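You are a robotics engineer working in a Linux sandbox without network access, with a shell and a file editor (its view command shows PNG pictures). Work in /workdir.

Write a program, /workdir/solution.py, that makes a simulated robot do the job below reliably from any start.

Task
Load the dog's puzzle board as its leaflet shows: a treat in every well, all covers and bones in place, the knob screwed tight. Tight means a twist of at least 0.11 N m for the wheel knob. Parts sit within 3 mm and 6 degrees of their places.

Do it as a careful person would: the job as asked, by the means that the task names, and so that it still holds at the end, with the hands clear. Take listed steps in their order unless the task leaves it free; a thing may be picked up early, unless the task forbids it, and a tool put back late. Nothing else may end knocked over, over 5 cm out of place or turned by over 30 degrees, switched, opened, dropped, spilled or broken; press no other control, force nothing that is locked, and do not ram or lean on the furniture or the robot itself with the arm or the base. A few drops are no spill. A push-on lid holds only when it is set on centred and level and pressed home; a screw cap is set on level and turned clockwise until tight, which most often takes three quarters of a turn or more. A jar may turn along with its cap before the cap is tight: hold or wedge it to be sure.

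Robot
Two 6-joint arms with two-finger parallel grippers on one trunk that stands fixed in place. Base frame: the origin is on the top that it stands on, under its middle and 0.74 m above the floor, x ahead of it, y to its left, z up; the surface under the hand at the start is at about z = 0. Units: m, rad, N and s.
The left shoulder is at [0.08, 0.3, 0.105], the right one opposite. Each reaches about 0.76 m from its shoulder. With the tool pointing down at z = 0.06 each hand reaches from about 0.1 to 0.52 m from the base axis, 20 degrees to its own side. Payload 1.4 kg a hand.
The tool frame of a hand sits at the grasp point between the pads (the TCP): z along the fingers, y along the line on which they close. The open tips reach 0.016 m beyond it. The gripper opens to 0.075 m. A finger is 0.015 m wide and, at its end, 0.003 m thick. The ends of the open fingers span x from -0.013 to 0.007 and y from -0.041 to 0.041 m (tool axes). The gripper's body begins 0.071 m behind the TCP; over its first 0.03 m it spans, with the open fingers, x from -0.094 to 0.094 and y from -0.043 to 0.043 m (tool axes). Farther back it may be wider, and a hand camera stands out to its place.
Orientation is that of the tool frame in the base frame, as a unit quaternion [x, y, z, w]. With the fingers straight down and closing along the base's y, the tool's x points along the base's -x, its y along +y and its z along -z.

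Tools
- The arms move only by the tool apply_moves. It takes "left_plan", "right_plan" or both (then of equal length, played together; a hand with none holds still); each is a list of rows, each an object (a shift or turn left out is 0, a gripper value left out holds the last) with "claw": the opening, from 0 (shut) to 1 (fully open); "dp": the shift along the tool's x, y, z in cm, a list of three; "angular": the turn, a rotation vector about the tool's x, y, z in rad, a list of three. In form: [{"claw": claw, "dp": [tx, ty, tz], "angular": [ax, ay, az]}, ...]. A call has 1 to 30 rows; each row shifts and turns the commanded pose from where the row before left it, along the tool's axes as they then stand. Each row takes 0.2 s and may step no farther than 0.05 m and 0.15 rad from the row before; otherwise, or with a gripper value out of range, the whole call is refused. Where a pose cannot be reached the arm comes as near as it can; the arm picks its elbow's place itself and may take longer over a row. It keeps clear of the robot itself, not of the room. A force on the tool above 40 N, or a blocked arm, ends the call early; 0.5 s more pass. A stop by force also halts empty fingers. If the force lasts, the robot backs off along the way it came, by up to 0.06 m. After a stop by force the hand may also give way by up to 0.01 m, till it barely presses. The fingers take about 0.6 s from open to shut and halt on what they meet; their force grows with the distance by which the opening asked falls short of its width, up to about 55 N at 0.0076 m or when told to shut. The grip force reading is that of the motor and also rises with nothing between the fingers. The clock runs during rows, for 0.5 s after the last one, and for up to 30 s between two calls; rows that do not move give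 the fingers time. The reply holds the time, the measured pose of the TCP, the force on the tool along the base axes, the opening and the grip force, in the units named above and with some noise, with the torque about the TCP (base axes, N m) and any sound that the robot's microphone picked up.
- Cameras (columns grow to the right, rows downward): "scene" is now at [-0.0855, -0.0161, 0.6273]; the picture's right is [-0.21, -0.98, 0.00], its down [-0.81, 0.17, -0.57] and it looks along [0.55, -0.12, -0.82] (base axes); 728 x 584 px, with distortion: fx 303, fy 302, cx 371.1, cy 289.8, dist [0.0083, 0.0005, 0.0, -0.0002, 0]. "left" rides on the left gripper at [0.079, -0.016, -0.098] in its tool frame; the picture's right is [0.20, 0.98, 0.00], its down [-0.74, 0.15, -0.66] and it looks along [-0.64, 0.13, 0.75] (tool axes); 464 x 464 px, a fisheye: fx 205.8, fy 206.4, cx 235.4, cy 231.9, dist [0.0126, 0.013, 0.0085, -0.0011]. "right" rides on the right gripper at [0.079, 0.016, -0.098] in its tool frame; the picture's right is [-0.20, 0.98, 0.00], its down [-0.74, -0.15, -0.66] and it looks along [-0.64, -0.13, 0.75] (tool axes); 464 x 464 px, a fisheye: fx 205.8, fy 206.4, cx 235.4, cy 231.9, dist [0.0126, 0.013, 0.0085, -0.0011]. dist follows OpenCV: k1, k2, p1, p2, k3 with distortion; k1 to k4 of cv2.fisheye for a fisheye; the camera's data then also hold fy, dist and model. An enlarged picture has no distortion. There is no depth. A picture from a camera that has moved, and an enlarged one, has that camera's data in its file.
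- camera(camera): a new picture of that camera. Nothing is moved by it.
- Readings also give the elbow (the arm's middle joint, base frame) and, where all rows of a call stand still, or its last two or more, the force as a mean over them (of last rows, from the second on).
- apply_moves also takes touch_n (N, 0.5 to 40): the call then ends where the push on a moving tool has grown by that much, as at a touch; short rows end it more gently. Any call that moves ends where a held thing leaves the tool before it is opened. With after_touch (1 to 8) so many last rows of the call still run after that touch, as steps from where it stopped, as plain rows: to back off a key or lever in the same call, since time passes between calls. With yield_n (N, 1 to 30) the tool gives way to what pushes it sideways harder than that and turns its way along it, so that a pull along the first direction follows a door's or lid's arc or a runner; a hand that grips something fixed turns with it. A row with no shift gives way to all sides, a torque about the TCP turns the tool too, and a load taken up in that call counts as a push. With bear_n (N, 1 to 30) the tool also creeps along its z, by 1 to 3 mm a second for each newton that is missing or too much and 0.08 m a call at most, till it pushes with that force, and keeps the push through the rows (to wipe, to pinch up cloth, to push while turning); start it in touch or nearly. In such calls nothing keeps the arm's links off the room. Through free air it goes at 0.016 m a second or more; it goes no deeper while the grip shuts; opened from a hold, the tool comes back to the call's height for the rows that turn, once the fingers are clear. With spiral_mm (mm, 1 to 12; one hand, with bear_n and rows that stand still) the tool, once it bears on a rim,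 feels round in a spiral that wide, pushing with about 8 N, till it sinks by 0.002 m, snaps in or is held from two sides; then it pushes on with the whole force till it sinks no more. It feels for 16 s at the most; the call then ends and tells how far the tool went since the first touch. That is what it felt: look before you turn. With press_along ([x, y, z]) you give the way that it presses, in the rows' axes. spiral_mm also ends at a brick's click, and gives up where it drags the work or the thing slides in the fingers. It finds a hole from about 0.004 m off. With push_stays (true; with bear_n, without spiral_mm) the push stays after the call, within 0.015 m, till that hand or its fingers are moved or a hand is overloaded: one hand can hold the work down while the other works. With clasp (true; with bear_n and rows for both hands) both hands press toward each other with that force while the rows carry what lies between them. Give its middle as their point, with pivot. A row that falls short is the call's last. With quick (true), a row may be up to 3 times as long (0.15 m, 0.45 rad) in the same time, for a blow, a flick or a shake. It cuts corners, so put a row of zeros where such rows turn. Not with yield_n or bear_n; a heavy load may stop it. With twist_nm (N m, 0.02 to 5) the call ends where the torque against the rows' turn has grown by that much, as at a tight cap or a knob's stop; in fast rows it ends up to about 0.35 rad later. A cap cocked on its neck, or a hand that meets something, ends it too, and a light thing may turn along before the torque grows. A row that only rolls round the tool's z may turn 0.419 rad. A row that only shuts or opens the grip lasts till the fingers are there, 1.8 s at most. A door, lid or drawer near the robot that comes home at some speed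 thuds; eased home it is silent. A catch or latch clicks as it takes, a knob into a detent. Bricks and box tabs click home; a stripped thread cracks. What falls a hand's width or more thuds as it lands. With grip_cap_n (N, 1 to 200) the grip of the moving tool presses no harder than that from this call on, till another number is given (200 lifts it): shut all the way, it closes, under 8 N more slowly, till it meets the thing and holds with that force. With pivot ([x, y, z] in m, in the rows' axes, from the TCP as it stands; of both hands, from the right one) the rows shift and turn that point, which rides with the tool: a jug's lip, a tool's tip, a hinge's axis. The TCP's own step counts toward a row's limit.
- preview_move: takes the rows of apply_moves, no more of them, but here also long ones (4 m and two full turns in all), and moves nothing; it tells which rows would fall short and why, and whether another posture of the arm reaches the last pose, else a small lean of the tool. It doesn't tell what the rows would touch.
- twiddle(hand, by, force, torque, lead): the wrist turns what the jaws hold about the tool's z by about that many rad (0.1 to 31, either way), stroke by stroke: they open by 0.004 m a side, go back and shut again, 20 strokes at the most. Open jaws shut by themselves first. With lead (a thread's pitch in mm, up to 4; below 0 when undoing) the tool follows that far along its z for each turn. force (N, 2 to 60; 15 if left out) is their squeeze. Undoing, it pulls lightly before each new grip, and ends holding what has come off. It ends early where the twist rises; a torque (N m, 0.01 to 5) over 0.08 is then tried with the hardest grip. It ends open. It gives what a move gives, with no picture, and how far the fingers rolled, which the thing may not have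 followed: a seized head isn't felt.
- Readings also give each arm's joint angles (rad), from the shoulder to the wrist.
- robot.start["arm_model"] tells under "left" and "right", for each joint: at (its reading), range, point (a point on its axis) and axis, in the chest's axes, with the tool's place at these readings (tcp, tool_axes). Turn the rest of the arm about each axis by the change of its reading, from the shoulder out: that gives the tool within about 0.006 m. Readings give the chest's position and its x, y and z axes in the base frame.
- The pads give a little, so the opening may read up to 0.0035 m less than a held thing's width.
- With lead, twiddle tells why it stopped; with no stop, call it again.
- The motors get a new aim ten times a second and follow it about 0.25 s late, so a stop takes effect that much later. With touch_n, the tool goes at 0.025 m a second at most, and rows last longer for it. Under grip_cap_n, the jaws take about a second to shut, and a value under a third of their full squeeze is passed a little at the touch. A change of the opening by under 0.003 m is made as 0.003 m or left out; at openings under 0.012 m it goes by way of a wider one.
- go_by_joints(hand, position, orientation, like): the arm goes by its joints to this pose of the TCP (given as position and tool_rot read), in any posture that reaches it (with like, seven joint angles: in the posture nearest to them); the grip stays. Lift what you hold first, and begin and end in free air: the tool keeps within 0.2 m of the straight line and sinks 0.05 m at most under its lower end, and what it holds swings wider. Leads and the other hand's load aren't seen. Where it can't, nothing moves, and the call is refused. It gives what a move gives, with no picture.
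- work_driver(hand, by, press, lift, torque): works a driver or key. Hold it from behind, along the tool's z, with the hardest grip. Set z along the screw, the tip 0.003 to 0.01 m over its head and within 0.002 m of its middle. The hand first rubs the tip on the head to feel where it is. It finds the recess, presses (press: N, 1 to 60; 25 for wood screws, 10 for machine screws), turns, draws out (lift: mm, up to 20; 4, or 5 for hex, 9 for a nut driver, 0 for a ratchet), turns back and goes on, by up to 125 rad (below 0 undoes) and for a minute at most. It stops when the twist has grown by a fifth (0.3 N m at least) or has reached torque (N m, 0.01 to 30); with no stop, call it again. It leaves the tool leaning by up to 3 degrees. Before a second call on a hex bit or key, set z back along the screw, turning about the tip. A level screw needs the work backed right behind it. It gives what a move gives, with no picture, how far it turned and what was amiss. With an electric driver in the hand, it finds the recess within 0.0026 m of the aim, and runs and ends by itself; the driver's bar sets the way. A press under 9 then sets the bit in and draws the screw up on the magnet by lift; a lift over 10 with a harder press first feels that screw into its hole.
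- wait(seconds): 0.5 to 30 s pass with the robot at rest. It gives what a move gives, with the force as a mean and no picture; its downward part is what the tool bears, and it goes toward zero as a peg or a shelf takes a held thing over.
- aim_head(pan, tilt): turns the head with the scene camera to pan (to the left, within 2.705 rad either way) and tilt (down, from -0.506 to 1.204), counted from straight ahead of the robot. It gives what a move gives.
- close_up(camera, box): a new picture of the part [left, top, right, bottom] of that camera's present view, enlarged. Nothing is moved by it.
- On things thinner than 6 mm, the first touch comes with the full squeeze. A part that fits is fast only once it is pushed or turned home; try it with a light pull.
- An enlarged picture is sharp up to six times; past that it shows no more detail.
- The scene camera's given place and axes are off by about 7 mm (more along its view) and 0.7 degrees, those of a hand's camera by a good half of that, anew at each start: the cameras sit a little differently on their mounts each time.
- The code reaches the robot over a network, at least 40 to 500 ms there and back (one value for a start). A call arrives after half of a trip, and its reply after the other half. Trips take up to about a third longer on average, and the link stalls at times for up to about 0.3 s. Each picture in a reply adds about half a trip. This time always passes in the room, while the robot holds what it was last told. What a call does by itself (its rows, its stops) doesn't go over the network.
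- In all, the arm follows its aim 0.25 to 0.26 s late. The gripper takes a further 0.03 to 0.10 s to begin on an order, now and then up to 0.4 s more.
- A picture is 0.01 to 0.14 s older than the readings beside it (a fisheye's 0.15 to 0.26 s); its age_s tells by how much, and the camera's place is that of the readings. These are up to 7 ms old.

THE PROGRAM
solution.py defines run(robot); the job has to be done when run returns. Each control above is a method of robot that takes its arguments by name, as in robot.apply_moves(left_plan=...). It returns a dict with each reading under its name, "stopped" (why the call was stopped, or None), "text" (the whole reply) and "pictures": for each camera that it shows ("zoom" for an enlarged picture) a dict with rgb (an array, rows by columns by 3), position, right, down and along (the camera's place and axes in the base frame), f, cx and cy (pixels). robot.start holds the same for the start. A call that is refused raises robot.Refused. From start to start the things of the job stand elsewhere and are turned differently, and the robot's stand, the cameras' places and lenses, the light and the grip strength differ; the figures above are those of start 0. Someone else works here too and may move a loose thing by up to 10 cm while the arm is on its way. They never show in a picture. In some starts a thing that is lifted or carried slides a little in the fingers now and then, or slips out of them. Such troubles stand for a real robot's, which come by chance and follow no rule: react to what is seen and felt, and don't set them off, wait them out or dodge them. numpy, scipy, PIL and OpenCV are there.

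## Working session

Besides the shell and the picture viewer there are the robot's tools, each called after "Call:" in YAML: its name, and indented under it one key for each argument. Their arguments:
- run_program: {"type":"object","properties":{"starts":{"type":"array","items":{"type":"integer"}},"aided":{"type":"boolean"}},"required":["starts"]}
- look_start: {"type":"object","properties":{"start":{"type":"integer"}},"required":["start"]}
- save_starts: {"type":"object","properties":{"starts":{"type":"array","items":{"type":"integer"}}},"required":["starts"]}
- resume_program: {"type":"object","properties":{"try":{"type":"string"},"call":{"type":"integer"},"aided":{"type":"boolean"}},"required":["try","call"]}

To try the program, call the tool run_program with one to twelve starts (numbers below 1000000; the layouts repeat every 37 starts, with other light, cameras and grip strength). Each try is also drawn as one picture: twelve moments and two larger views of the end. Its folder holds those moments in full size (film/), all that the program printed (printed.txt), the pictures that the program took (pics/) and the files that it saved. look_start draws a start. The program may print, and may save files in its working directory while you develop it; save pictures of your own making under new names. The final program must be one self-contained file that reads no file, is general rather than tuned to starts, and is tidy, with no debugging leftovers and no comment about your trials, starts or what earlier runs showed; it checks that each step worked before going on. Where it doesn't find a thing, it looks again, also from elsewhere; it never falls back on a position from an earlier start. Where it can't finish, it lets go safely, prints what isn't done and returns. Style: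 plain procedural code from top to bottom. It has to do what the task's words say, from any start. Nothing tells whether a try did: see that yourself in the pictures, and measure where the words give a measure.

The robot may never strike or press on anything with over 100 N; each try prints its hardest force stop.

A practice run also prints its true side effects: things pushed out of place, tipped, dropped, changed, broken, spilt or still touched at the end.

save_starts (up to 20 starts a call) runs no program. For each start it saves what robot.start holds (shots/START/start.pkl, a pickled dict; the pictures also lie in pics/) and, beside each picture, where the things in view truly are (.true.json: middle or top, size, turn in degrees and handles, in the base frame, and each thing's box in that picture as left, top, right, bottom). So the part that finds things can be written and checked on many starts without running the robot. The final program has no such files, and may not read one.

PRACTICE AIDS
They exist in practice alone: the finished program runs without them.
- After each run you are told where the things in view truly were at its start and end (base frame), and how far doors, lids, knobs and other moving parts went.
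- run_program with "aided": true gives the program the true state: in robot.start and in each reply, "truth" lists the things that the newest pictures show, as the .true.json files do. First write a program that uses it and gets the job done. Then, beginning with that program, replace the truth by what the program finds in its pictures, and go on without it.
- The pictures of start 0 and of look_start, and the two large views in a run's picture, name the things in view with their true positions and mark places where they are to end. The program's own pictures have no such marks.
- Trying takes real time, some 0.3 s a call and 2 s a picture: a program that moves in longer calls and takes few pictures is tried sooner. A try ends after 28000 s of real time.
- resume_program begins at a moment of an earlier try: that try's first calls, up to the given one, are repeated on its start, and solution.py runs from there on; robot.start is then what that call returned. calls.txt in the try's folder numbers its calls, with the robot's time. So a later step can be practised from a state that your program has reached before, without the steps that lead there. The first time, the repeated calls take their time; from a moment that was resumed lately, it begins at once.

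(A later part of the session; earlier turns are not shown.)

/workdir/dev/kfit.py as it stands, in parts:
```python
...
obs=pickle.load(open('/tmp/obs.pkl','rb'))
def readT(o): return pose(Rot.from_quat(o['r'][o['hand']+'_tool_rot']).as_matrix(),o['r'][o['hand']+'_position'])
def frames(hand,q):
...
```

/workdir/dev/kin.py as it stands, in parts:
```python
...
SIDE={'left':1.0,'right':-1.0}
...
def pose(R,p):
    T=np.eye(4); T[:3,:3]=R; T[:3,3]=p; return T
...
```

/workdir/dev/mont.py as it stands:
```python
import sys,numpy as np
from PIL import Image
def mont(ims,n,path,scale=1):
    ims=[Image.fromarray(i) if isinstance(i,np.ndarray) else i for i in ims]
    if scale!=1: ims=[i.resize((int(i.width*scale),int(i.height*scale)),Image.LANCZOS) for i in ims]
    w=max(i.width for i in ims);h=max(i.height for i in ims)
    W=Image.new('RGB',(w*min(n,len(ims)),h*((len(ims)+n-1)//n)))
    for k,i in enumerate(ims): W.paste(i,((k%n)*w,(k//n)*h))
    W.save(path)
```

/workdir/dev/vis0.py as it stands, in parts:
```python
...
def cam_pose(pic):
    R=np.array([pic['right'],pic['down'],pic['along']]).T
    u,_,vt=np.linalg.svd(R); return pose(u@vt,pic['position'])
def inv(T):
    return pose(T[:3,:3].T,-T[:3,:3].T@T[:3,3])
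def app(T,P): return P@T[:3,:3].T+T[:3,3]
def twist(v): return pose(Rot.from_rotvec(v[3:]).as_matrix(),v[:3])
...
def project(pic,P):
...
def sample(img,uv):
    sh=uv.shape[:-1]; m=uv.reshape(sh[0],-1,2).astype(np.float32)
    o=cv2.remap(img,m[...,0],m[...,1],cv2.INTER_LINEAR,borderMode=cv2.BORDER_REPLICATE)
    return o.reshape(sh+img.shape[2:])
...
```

View /tmp/a.png

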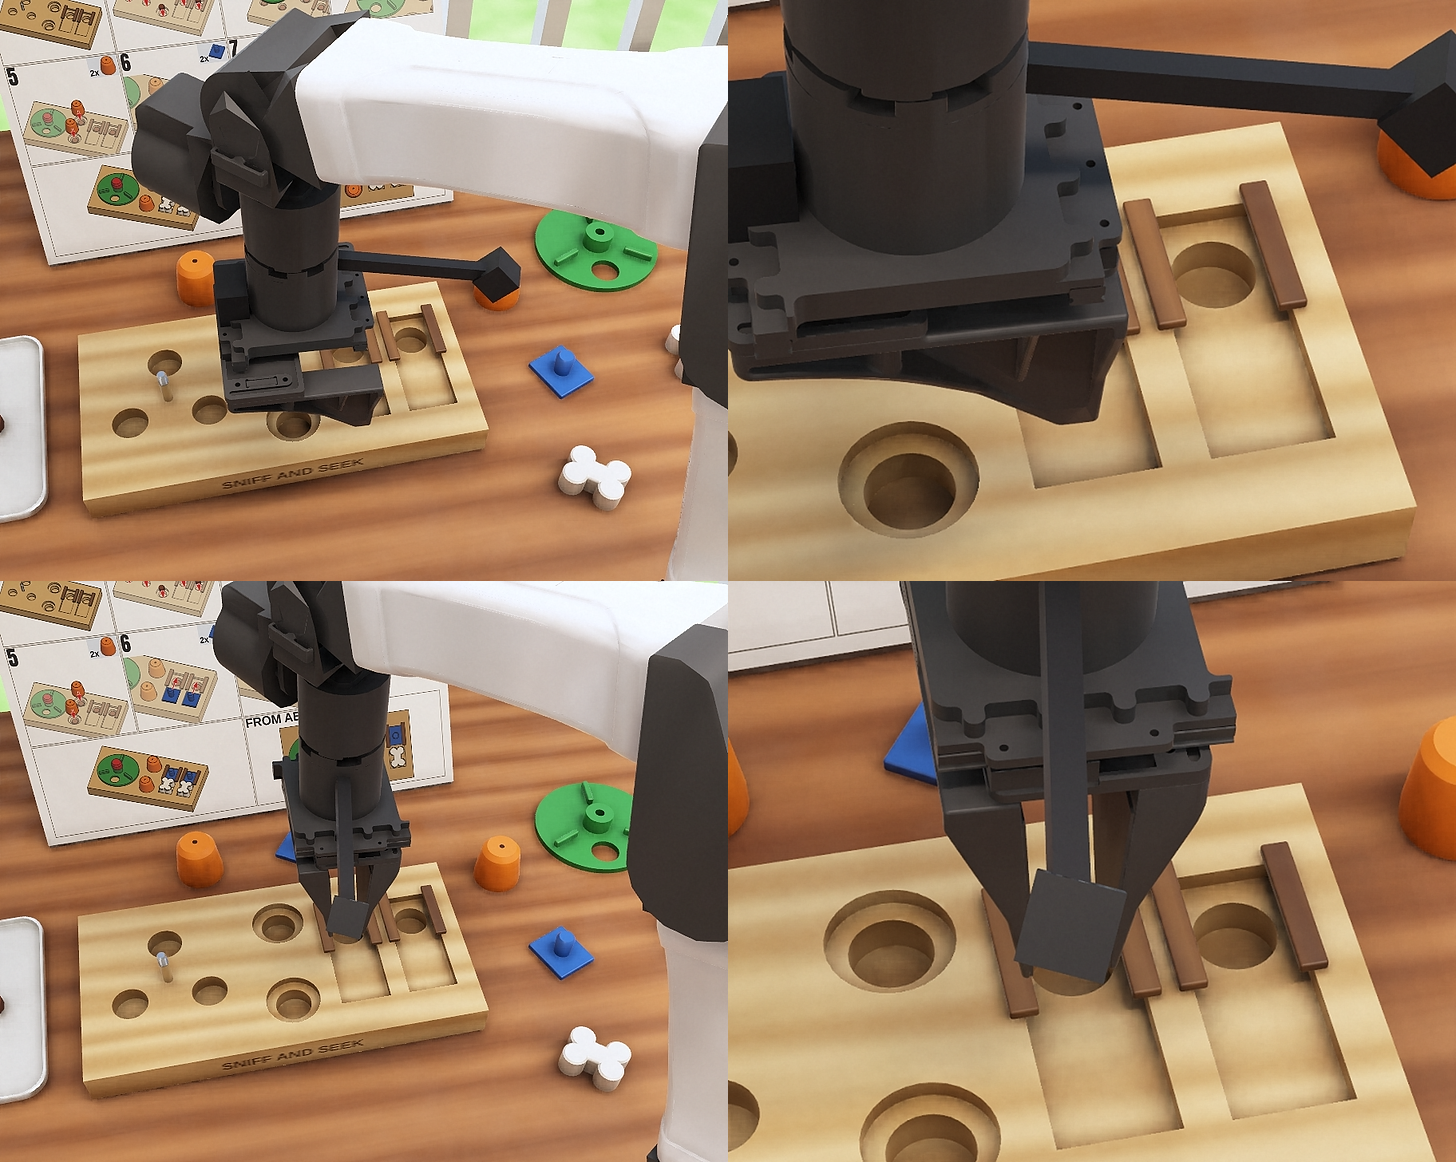

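View /tmp/b.png

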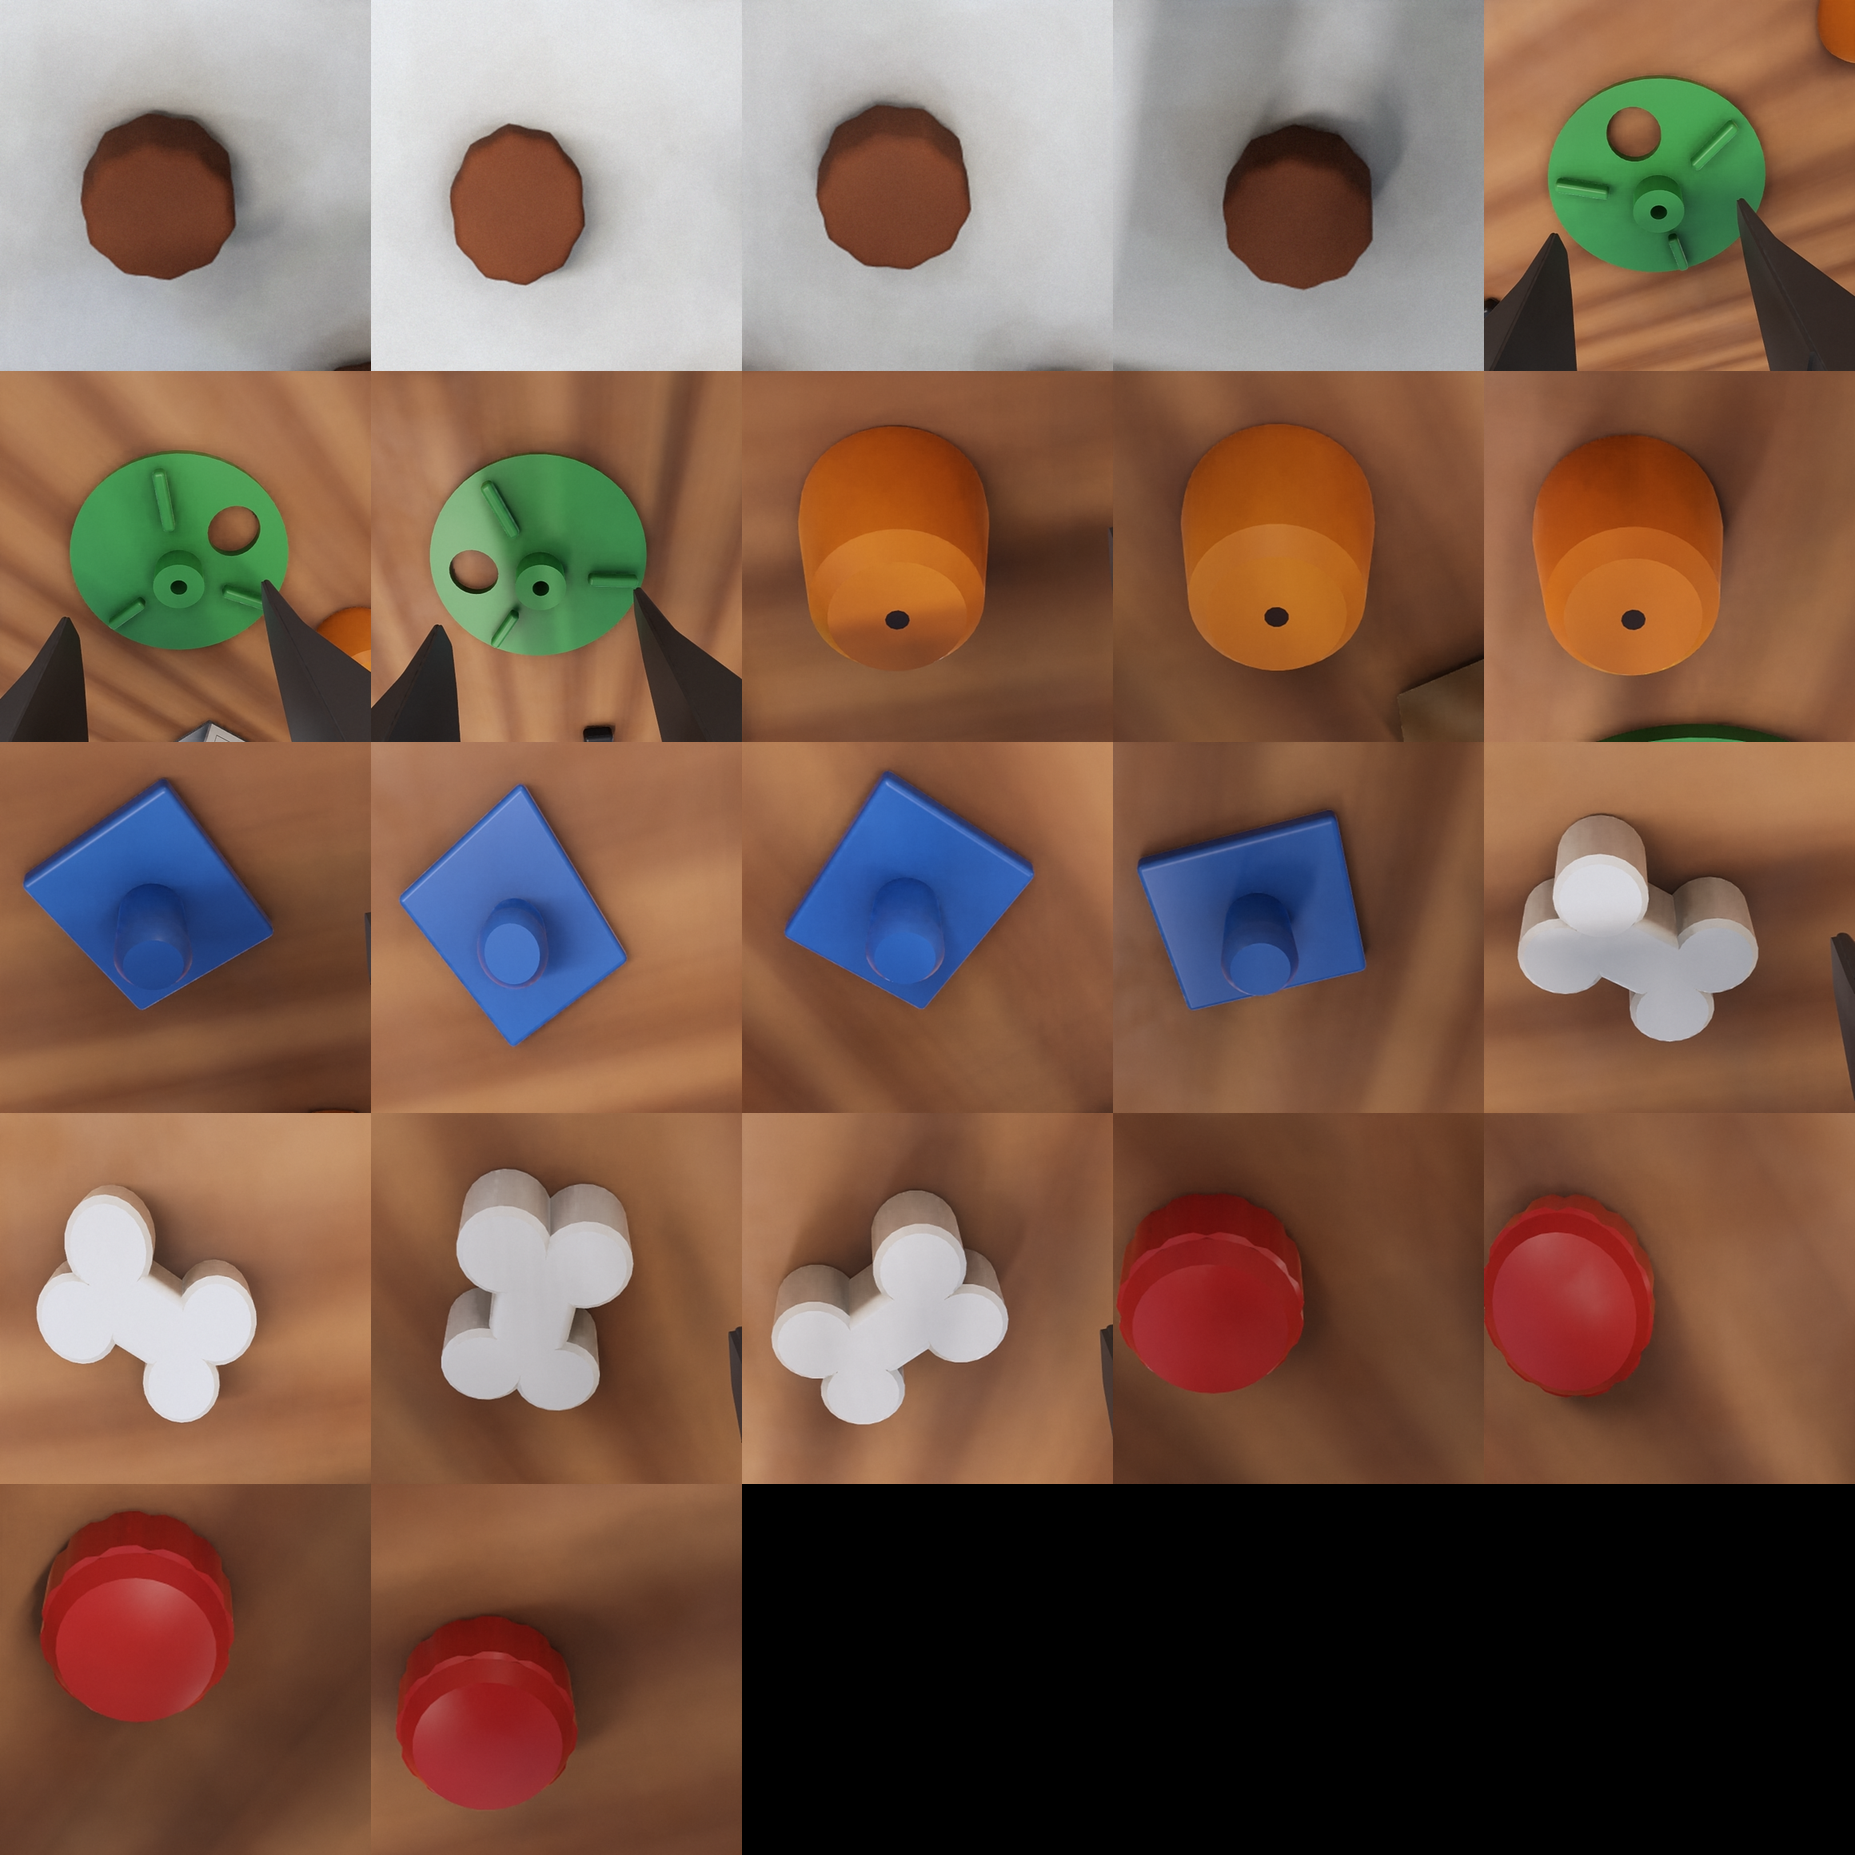

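View /tmp/c.png

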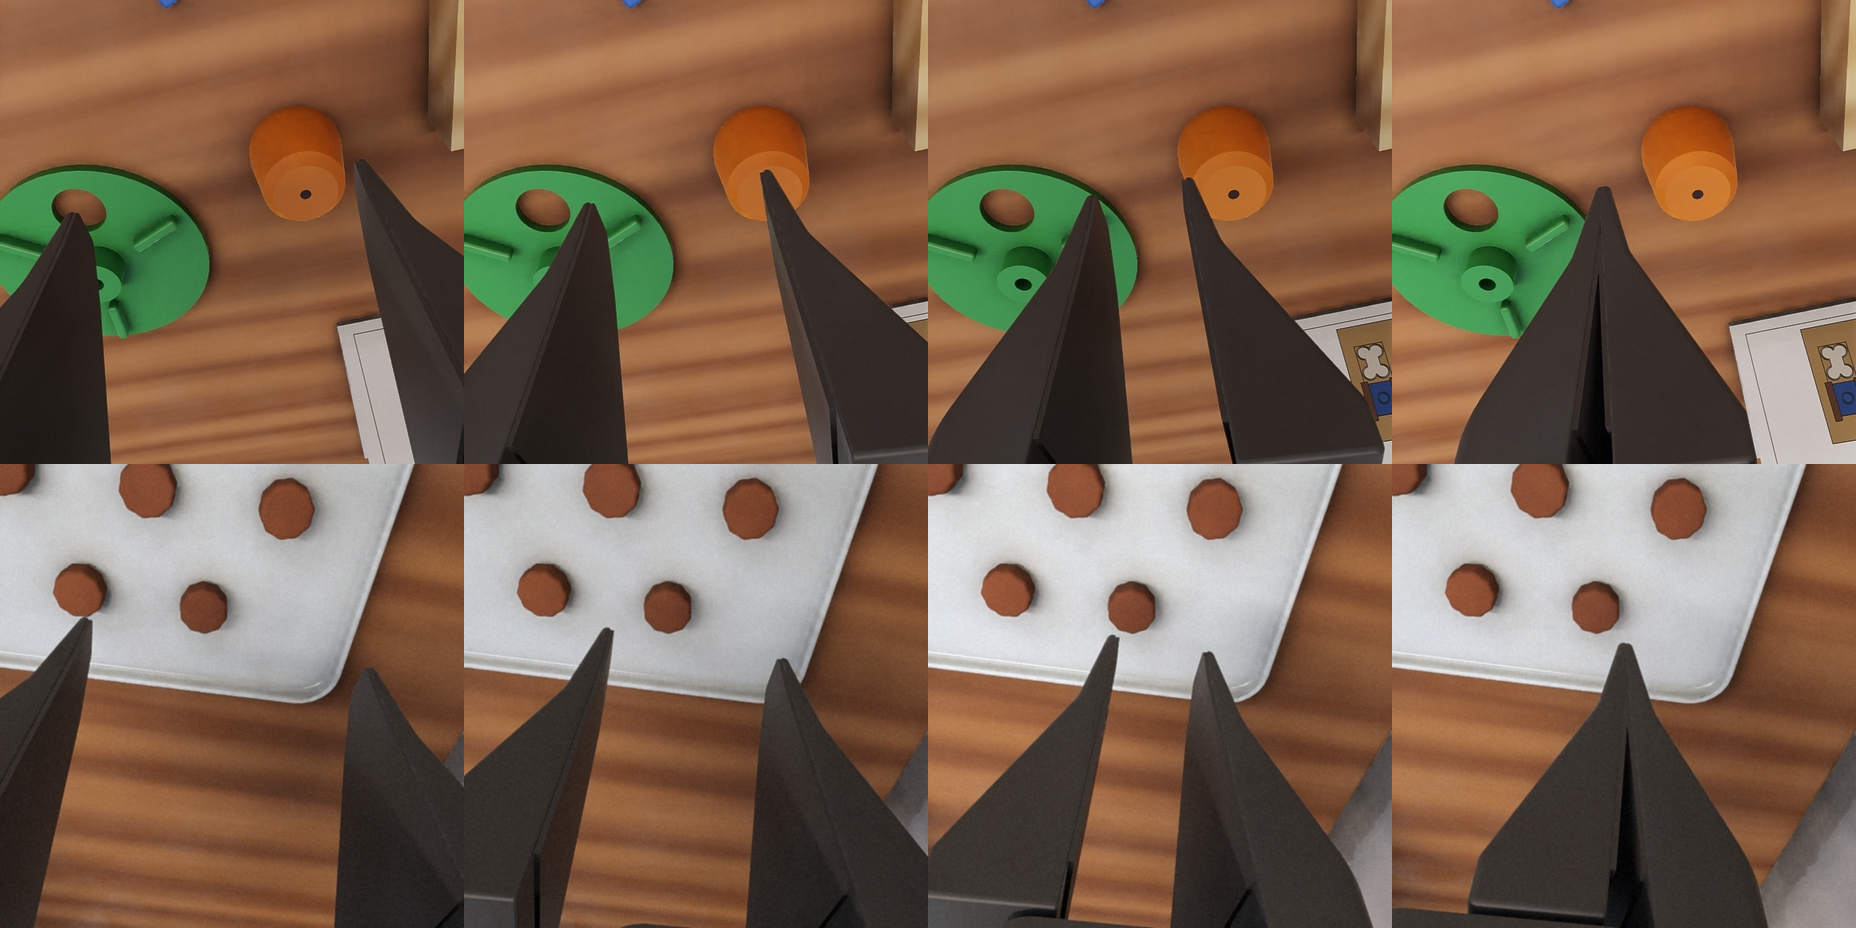

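```bash
cd /workdir; cat > dev/col.py <<'E'
import pickle,json
from vis0 import *
np.set_printoptions(linewidth=200,suppress=True,precision=2)
res={}
for s in range(20):
    st=pickle.load(open(f'shots/{s}/start.pkl','rb'))
    for c in ['scene','left','right']:
        p=st['pictures'][c]
        for th in json.load(open(f'shots/{s}/pics/000_{c}.true.json'))['things']:
            l,t,r,b=th['box']
            if min(l,t)<5 or r>p['rgb'].shape[1]-5 or b>p['rgb'].shape[0]-5: continue
            u,v=(l+r)//2,(t+b)//2; k=max(1,(r-l)//6)
            if c!='scene' and np.hypot(u-232,v-232)>200: continue
            col=np.median(p['rgb'][v-k:v+k+1,u-k:u+k+1].reshape(-1,3),0)
            res.setdefault(th['name'],[]).append(col)
        if c!='scene':
            res.setdefault('finger',[]).append(np.median(p['rgb'][280:300,140:150].reshape(-1,3),0)); res['finger'].append(np.median(p['rgb'][270:290,320:330].reshape(-1,3),0))
        else:
            uv=project(p,app(inv(cam_pose(p)),np.c_[np.linspace(.07,.12,30),np.linspace(-.15,.15,30),np.zeros(30)])).astype(int)
            res.setdefault('table',[]).extend(p['rgb'][uv[::3,1],uv[::3,0]].astype(float))
for k,v in res.items():
    v=np.array(v)+1.; q=lambda a:np.percentile(a,[5,25,50,75,95])
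    print(k,len(v),'max',q(v.max(1)),'G/R',q(v[:,1]/v[:,0]),'B/R',q(v[:,2]/v[:,0]))
from mont import mont
mont([pickle.load(open(f'shots/{s}/start.pkl','rb'))['pictures'][c]['rgb'][60:330,80:390] for s in range(0,20) for c in ['left' if s%2 else 'right']],5,'/tmp/a.png')
E
python3 dev/col.py
```

```text
Traceback (most recent call last):
  File "/workdir/dev/col.py", line 10, in <module>
    l,t,r,b=th['box']
            ~~^^^^^^^
KeyError: 'box'
```

View /tmp/a.png

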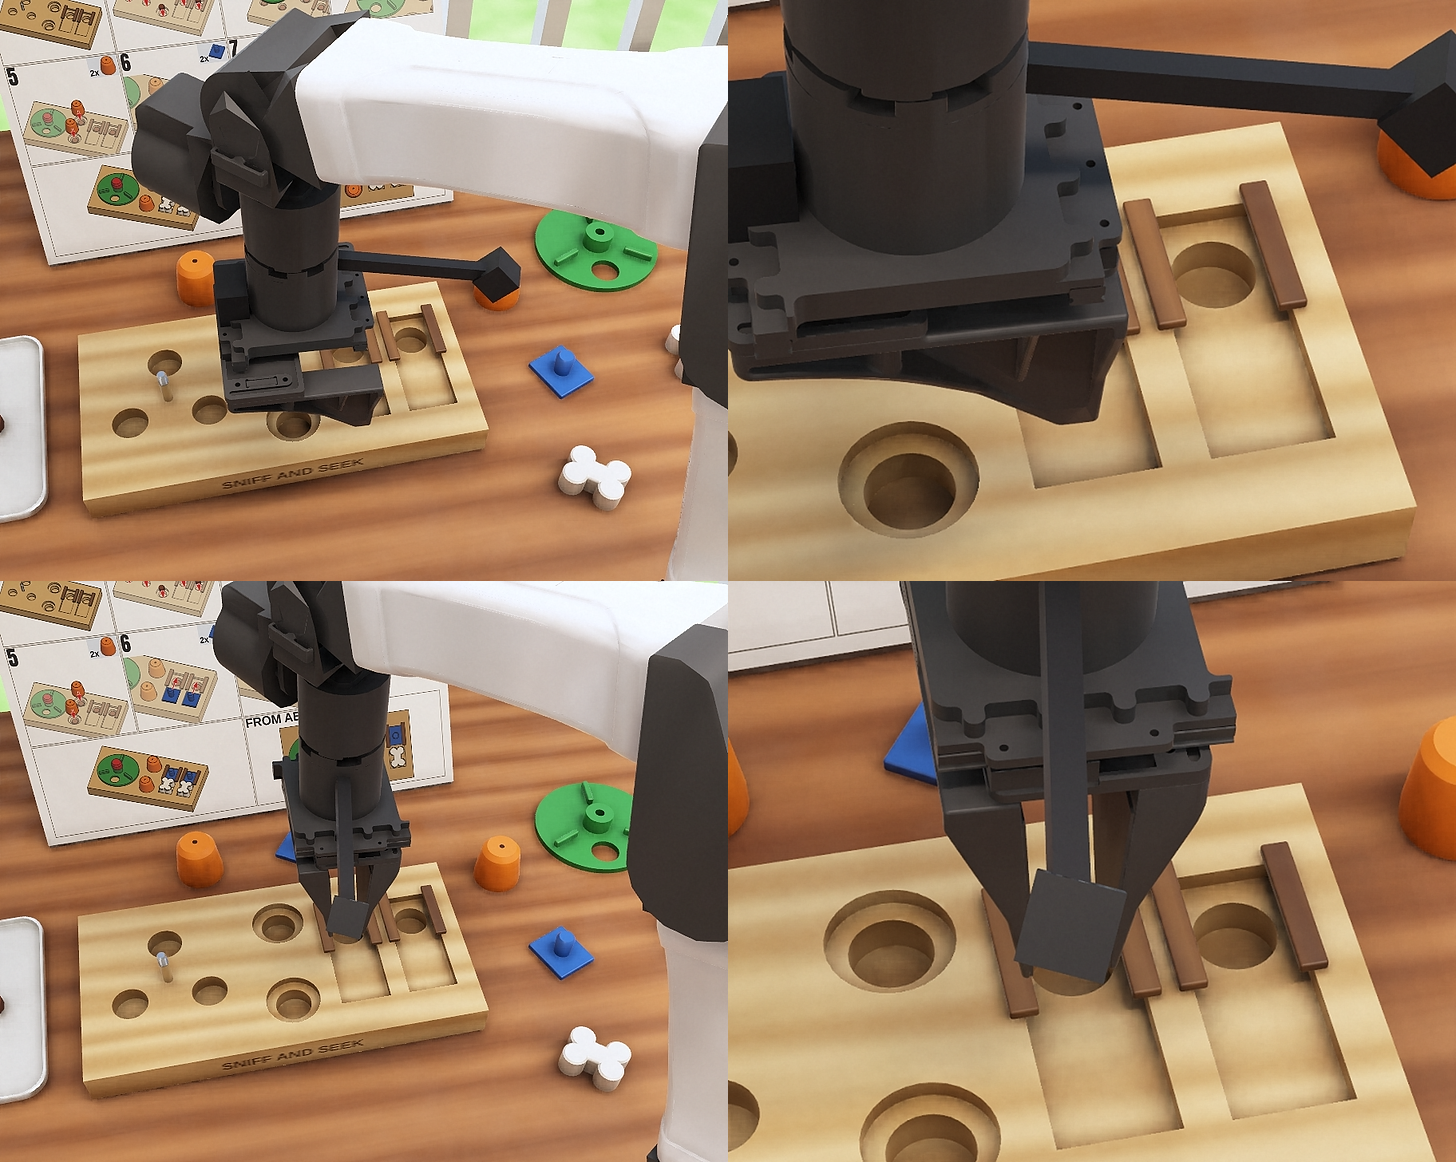

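```bash
cd /workdir; sed -i "s/            l,t,r,b=th\['box'\]/            if 'box' not in th: continue\n            l,t,r,b=th['box']/" dev/col.py; python3 dev/col.py
```

```text
puzzle board 20 max [156.   168.5  182.   189.75 203.2 ] G/R [0.77 0.79 0.81 0.84 0.89] B/R [0.5  0.54 0.56 0.59 0.67]
dog treat 256 max [ 70.75  86.    96.   109.   123.25] G/R [0.51 0.54 0.55 0.57 0.61] B/R [0.32 0.35 0.37 0.4  0.45]
puzzle wheel 39 max [ 53.9  83.  100.  115.5 128.2] G/R [1.11 1.88 2.02 2.17 2.41] B/R [0.76 1.03 1.13 1.22 1.38]
hiding cup 67 max [104.3 129.  148.  171.  201.7] G/R [0.42 0.44 0.46 0.49 0.55] B/R [0.11 0.12 0.14 0.16 0.21]
puzzle slider 56 max [ 95.25 107.75 122.   136.25 148.  ] G/R [1.34 1.55 1.67 1.83 2.04] B/R [2.16 2.77 3.09 3.48 4.15]
locking bone 58 max [128.65 196.   211.5  224.75 237.  ] G/R [0.92 0.96 0.97 0.99 1.03] B/R [0.85 0.93 0.95 0.99 1.06]
wheel knob 31 max [ 97.  132.  159.  180.  201.5] G/R [0.26 0.28 0.33 0.37 0.44] B/R [0.24 0.28 0.32 0.36 0.42]
table 200 max [108.9  130.75 142.   160.   189.2 ] G/R [0.61 0.64 0.67 0.7  0.76] B/R [0.39 0.42 0.45 0.49 0.58]
finger 80 max [23.   31.75 37.5  44.   58.05] G/R [0.82 0.86 0.88 0.91 0.96] B/R [0.71 0.76 0.81 0.86 0.94]
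treat tray 2 max [131.3 132.5 134.  135.5 136.7] G/R [0.92 0.92 0.93 0.93 0.93] B/R [0.86 0.86 0.86 0.86 0.86]
```

View /tmp/a.png

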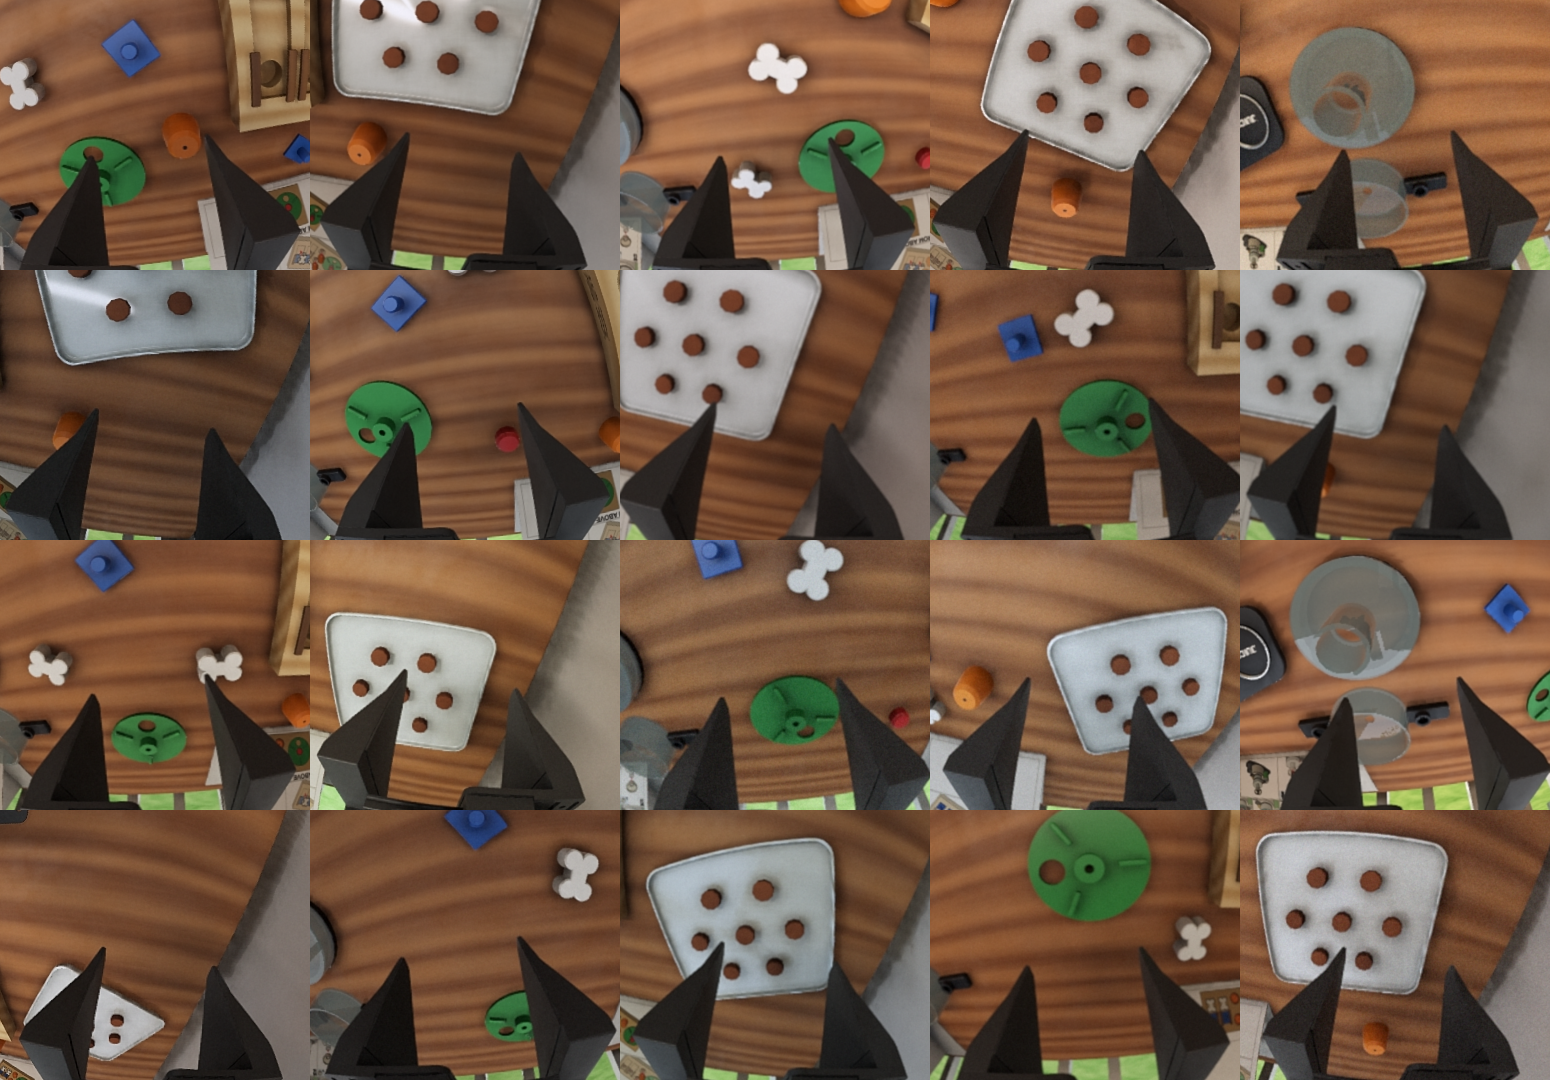

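```bash
cd /workdir; cat > dev/fing.py <<'E'
import pickle
from vis0 import *
from mont import mont
np.set_printoptions(linewidth=200,suppress=True,precision=2)
D=pickle.load(open('runs/005_start0/data.pkl','rb'))
ims=[]
for d,x in [(D['fing'][0],np.r_[np.array([-2.5,4.45,2.1])/1000,np.radians([-.64,.04,.03])]),(D['fing'][5],np.r_[np.array([-1.2,1.5,-3.2])/1000,np.radians([-.37,.21,.03])])]:
    h=d['hand']; Tr=pose(Rot.from_quat(d['r'][h+'_tool_rot']).as_matrix(),d['r'][h+'_position']); M=inv(Tr)@cam_pose(d['pic']); print(M[:3,3]*1000, M[:3,:3]*100)
    M=twist(x)@M
    xs=np.arange(-45,20,.125); zs=np.arange(-40,25,.125); X,Z=np.meshgrid(xs,zs)
    for sg in (SIDE[h],-SIDE[h]):
        P=np.dstack([X,0*X+37.5*sg,Z])/1000
        im=sample(d['zoom']['rgb'],project(d['zoom'],app(inv(M),P))+.5); im=(255*(im/255.)**.5).astype(np.uint8)
        for v in range(-40,21,5):
            im[::4,(v+45)*8]=(0,0,255); cv2.putText(im,str(v),((v+45)*8,12),0,.35,(255,255,0)); im[(v+40)*8,::4]=(0,0,255); cv2.putText(im,str(v),(0,(v+40)*8),0,.35,(255,255,0))
        ims.append(im)
mont(ims[:3],3,'/tmp/a.png')
E
python3 dev/fing.py
```

```text
[ 79.06  15.45 -98.36] [[-20.28 -73.92 -64.22]
 [ 97.92 -15.24 -13.38]
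 [  0.1  -65.6   75.48]]Traceback (most recent call last):
  File "/workdir/dev/fing.py", line 15, in <module>
    im[::4,(v+45)*8]=(0,0,255); cv2.putText(im,str(v),((v+45)*8,12),0,.35,(255,255,0)); im[(v+40)*8,::4]=(0,0,255); cv2.putText(im,str(v),(0,(v+40)*8),0,.35,(255,255,0))
    ~~^^^^^^^^^^^^^^
IndexError: index 520 is out of bounds for axis 1 with size 520
```

View /tmp/a.png

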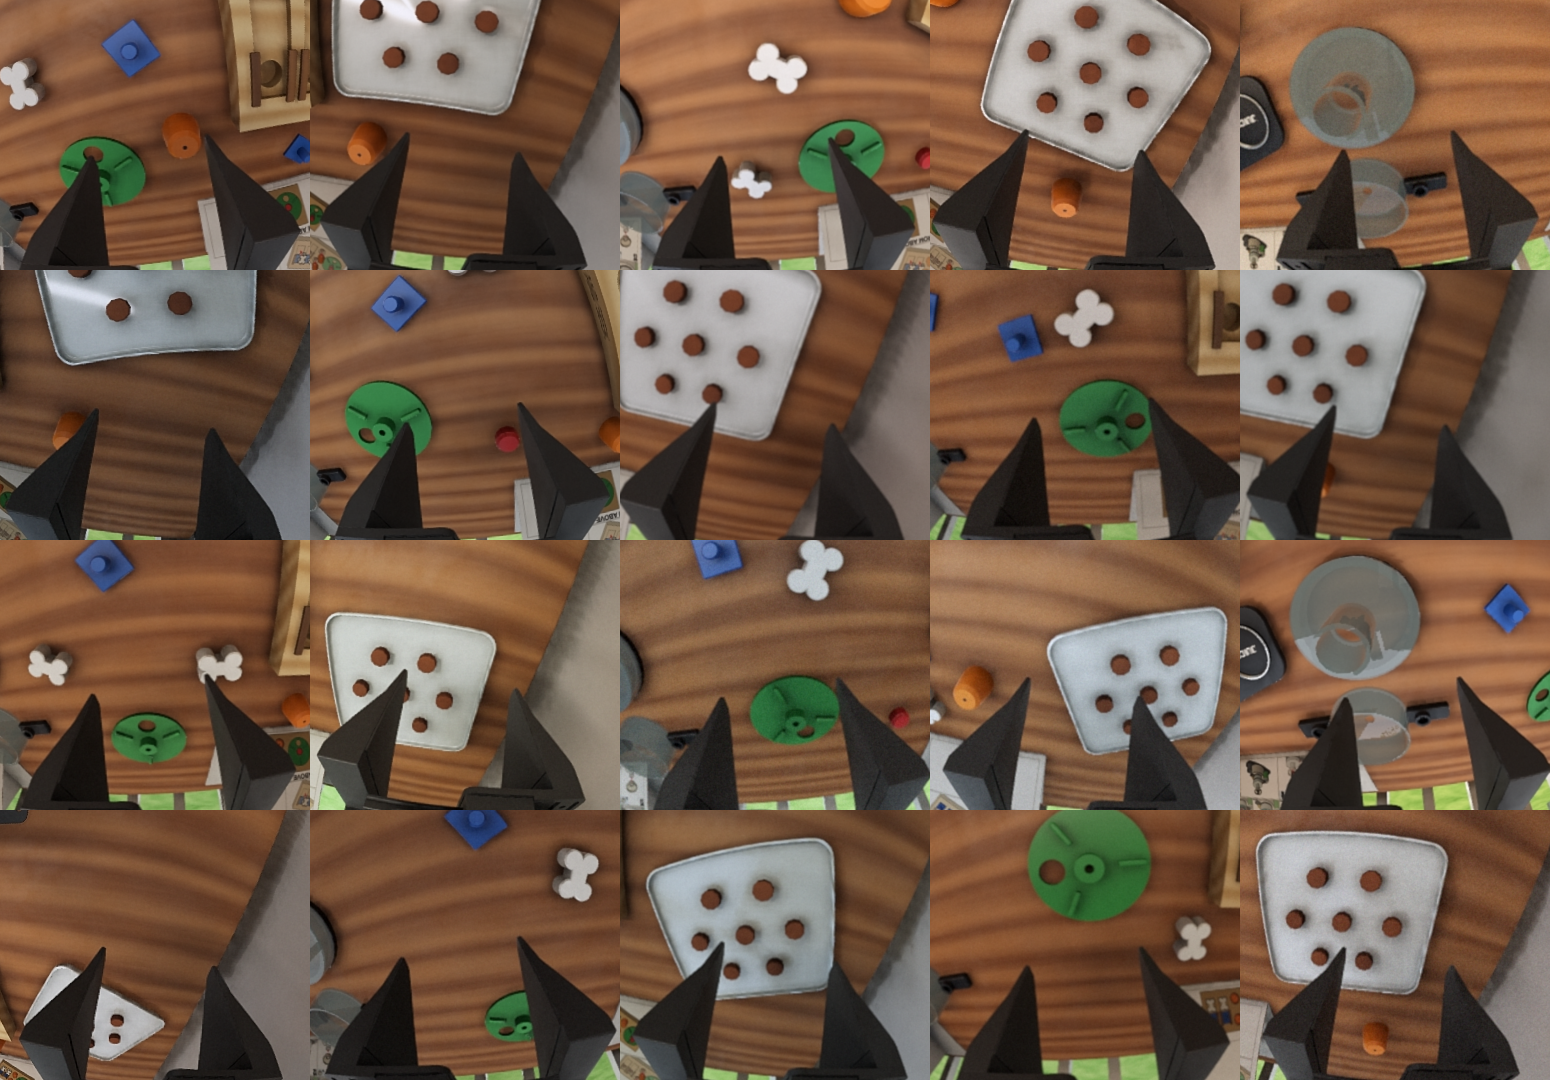

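```bash
cd /workdir; sed -i 's/range(-40,21,5)/range(-40,20,5)/' dev/fing.py; rm /tmp/a.png; python3 dev/fing.py
```

```text
[ 79.06  15.45 -98.36] [[-20.28 -73.92 -64.22]
 [ 97.92 -15.24 -13.38]
 [  0.1  -65.6   75.48]]
[ 77.96 -16.79 -97.21] [[ 20.3  -73.84 -64.31]
 [ 97.92  15.29  13.35]
 [ -0.02 -65.69  75.4 ]]
```

View /tmp/a.png

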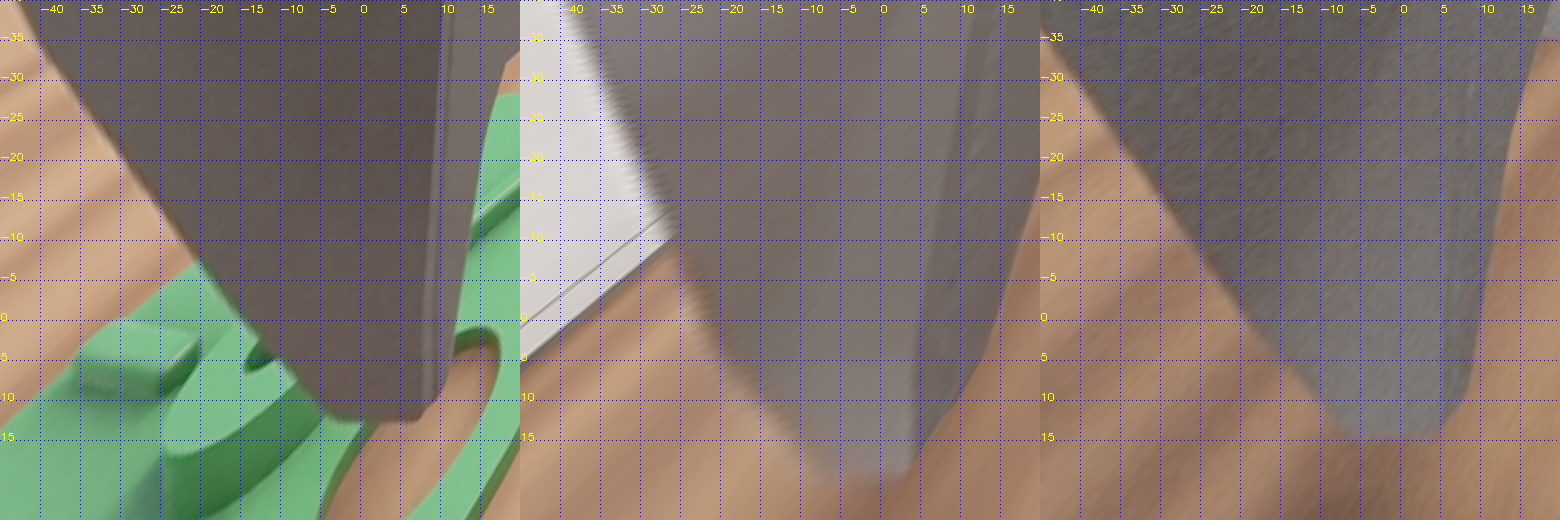

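```bash
cd /workdir; cat > dev/chk.py <<'E'
import pickle
from vis0 import *
np.set_printoptions(linewidth=200,suppress=True,precision=2)
for s in [0,1,8]:
    D=pickle.load(open(f'runs/004_start{s}/data.pkl','rb'))['data']
    for h in ['right','left']:
        M=np.array([(inv(pose(Rot.from_quat(d['r'][h+'_tool_rot']).as_matrix(),d['r'][h+'_position']))@cam_pose(d['pic']))[:3,3] for d in D if d['hand']==h])*1000
        dz=np.array([d['pic']['position']-d['zoom']['position'] for d in D if d['hand']==h])*1000
        print(s,h,M.mean(0),M.std(0),dz.std(0), abs(dz).max())
# fingertips over the saved starts
def tips(pic,M):
    f=cv2.GaussianBlur(pic['rgb'].astype(np.float32),(0,0),.7); m=((f[...,0]-f[...,2]<.3*f[...,0]+2)&(f.max(2)<75)&(f[...,1]<f[...,0]*1.2+3)).astype(np.uint8)
    out=[]
    for sg in(-1,1):
        uv=project(pic,app(inv(M),np.array([[.005,sg*.039,.016],[0,sg*.045,-.03]])))
        n,lab=cv2.connectedComponents(m); k=lab[int(uv[1,1]),int(uv[1,0])]
        v,u=np.nonzero(lab==k); g=np.hypot(u-uv[0,0],v-uv[0,1])<30
        if not k or not g.any(): return None
        u,v=u[g],v[g]; t=v<=v.min()+1; out.append([u[t].mean(),v.min()-.5])
    return np.array(out)
res=[]
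for s in range(20):
    st=pickle.load(open(f'shots/{s}/start.pkl','rb'))
    for h in ['right','left']:
        p=st['pictures'][h]; M=inv(pose(Rot.from_quat(st[h+'_tool_rot']).as_matrix(),st[h+'_position']))@cam_pose(p); t=tips(p,M)
        if t is None: continue
        from scipy.optimize import least_squares
        x=least_squares(lambda x:(project(p,app(inv(M),x+np.array([[0,-.0385,0],[0,.0385,0]])))-t).ravel(),[0,0,.016]); res.append(np.r_[x.x*1000,abs(x.fun).max(),M[:3,3]*1000*[1,SIDE[h],1]])
res=np.array(res); print(len(res),np.median(res,0),res.std(0)); print(res[:8])
E
python3 dev/chk.py
```

```text
0 right [ 78.83  16.16 -98.31] [0.4  0.49 0.13] [0.   0.02 0.02] 0.0999999999999994
0 left [ 78.25 -16.01 -97.47] [0.38 0.6  0.18] [0.03 0.02 0.02] 0.1000000000000445
1 right [ 78.7   16.31 -98.2 ] [0.32 0.34 0.12] [0. 0. 0.] 0.0
1 left [ 78.45 -16.16 -97.55] [0.42 0.43 0.22] [0.02 0.   0.  ] 0.10000000000001674
8 right [ 78.64  16.34 -98.16] [0.34 0.26 0.22] [0.   0.02 0.03] 0.09999999999998899
8 left [ 78.38 -16.46 -97.63] [0.39 0.37 0.19] [0.03 0.   0.  ] 0.10000000000001674
39 [  7.71   0.02  10.77   0.69  78.72 -16.38 -97.7 ] [5.71 2.57 4.85 3.83 0.51 0.51 0.42]
[[ 10.52  -5.37   7.89   0.68  79.06 -15.45 -98.36]
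 [  7.35  -2.69  14.6    0.1   77.96 -16.79 -97.21]
 [  0.51  -3.87  12.91   0.8   79.14 -15.79 -98.04]
 [  5.29  -2.67  15.54   0.24  78.17 -16.4  -97.57]
 [  5.14   0.37  11.39   1.44  79.08 -16.63 -98.26]
 [  3.98   1.07   9.49   2.25  78.58 -16.   -98.21]
 [ 10.19  -2.09  13.41   0.13  77.84 -16.15 -97.75]
 [  7.71   0.41  10.08   3.11  79.37 -16.4  -97.9 ]]
```

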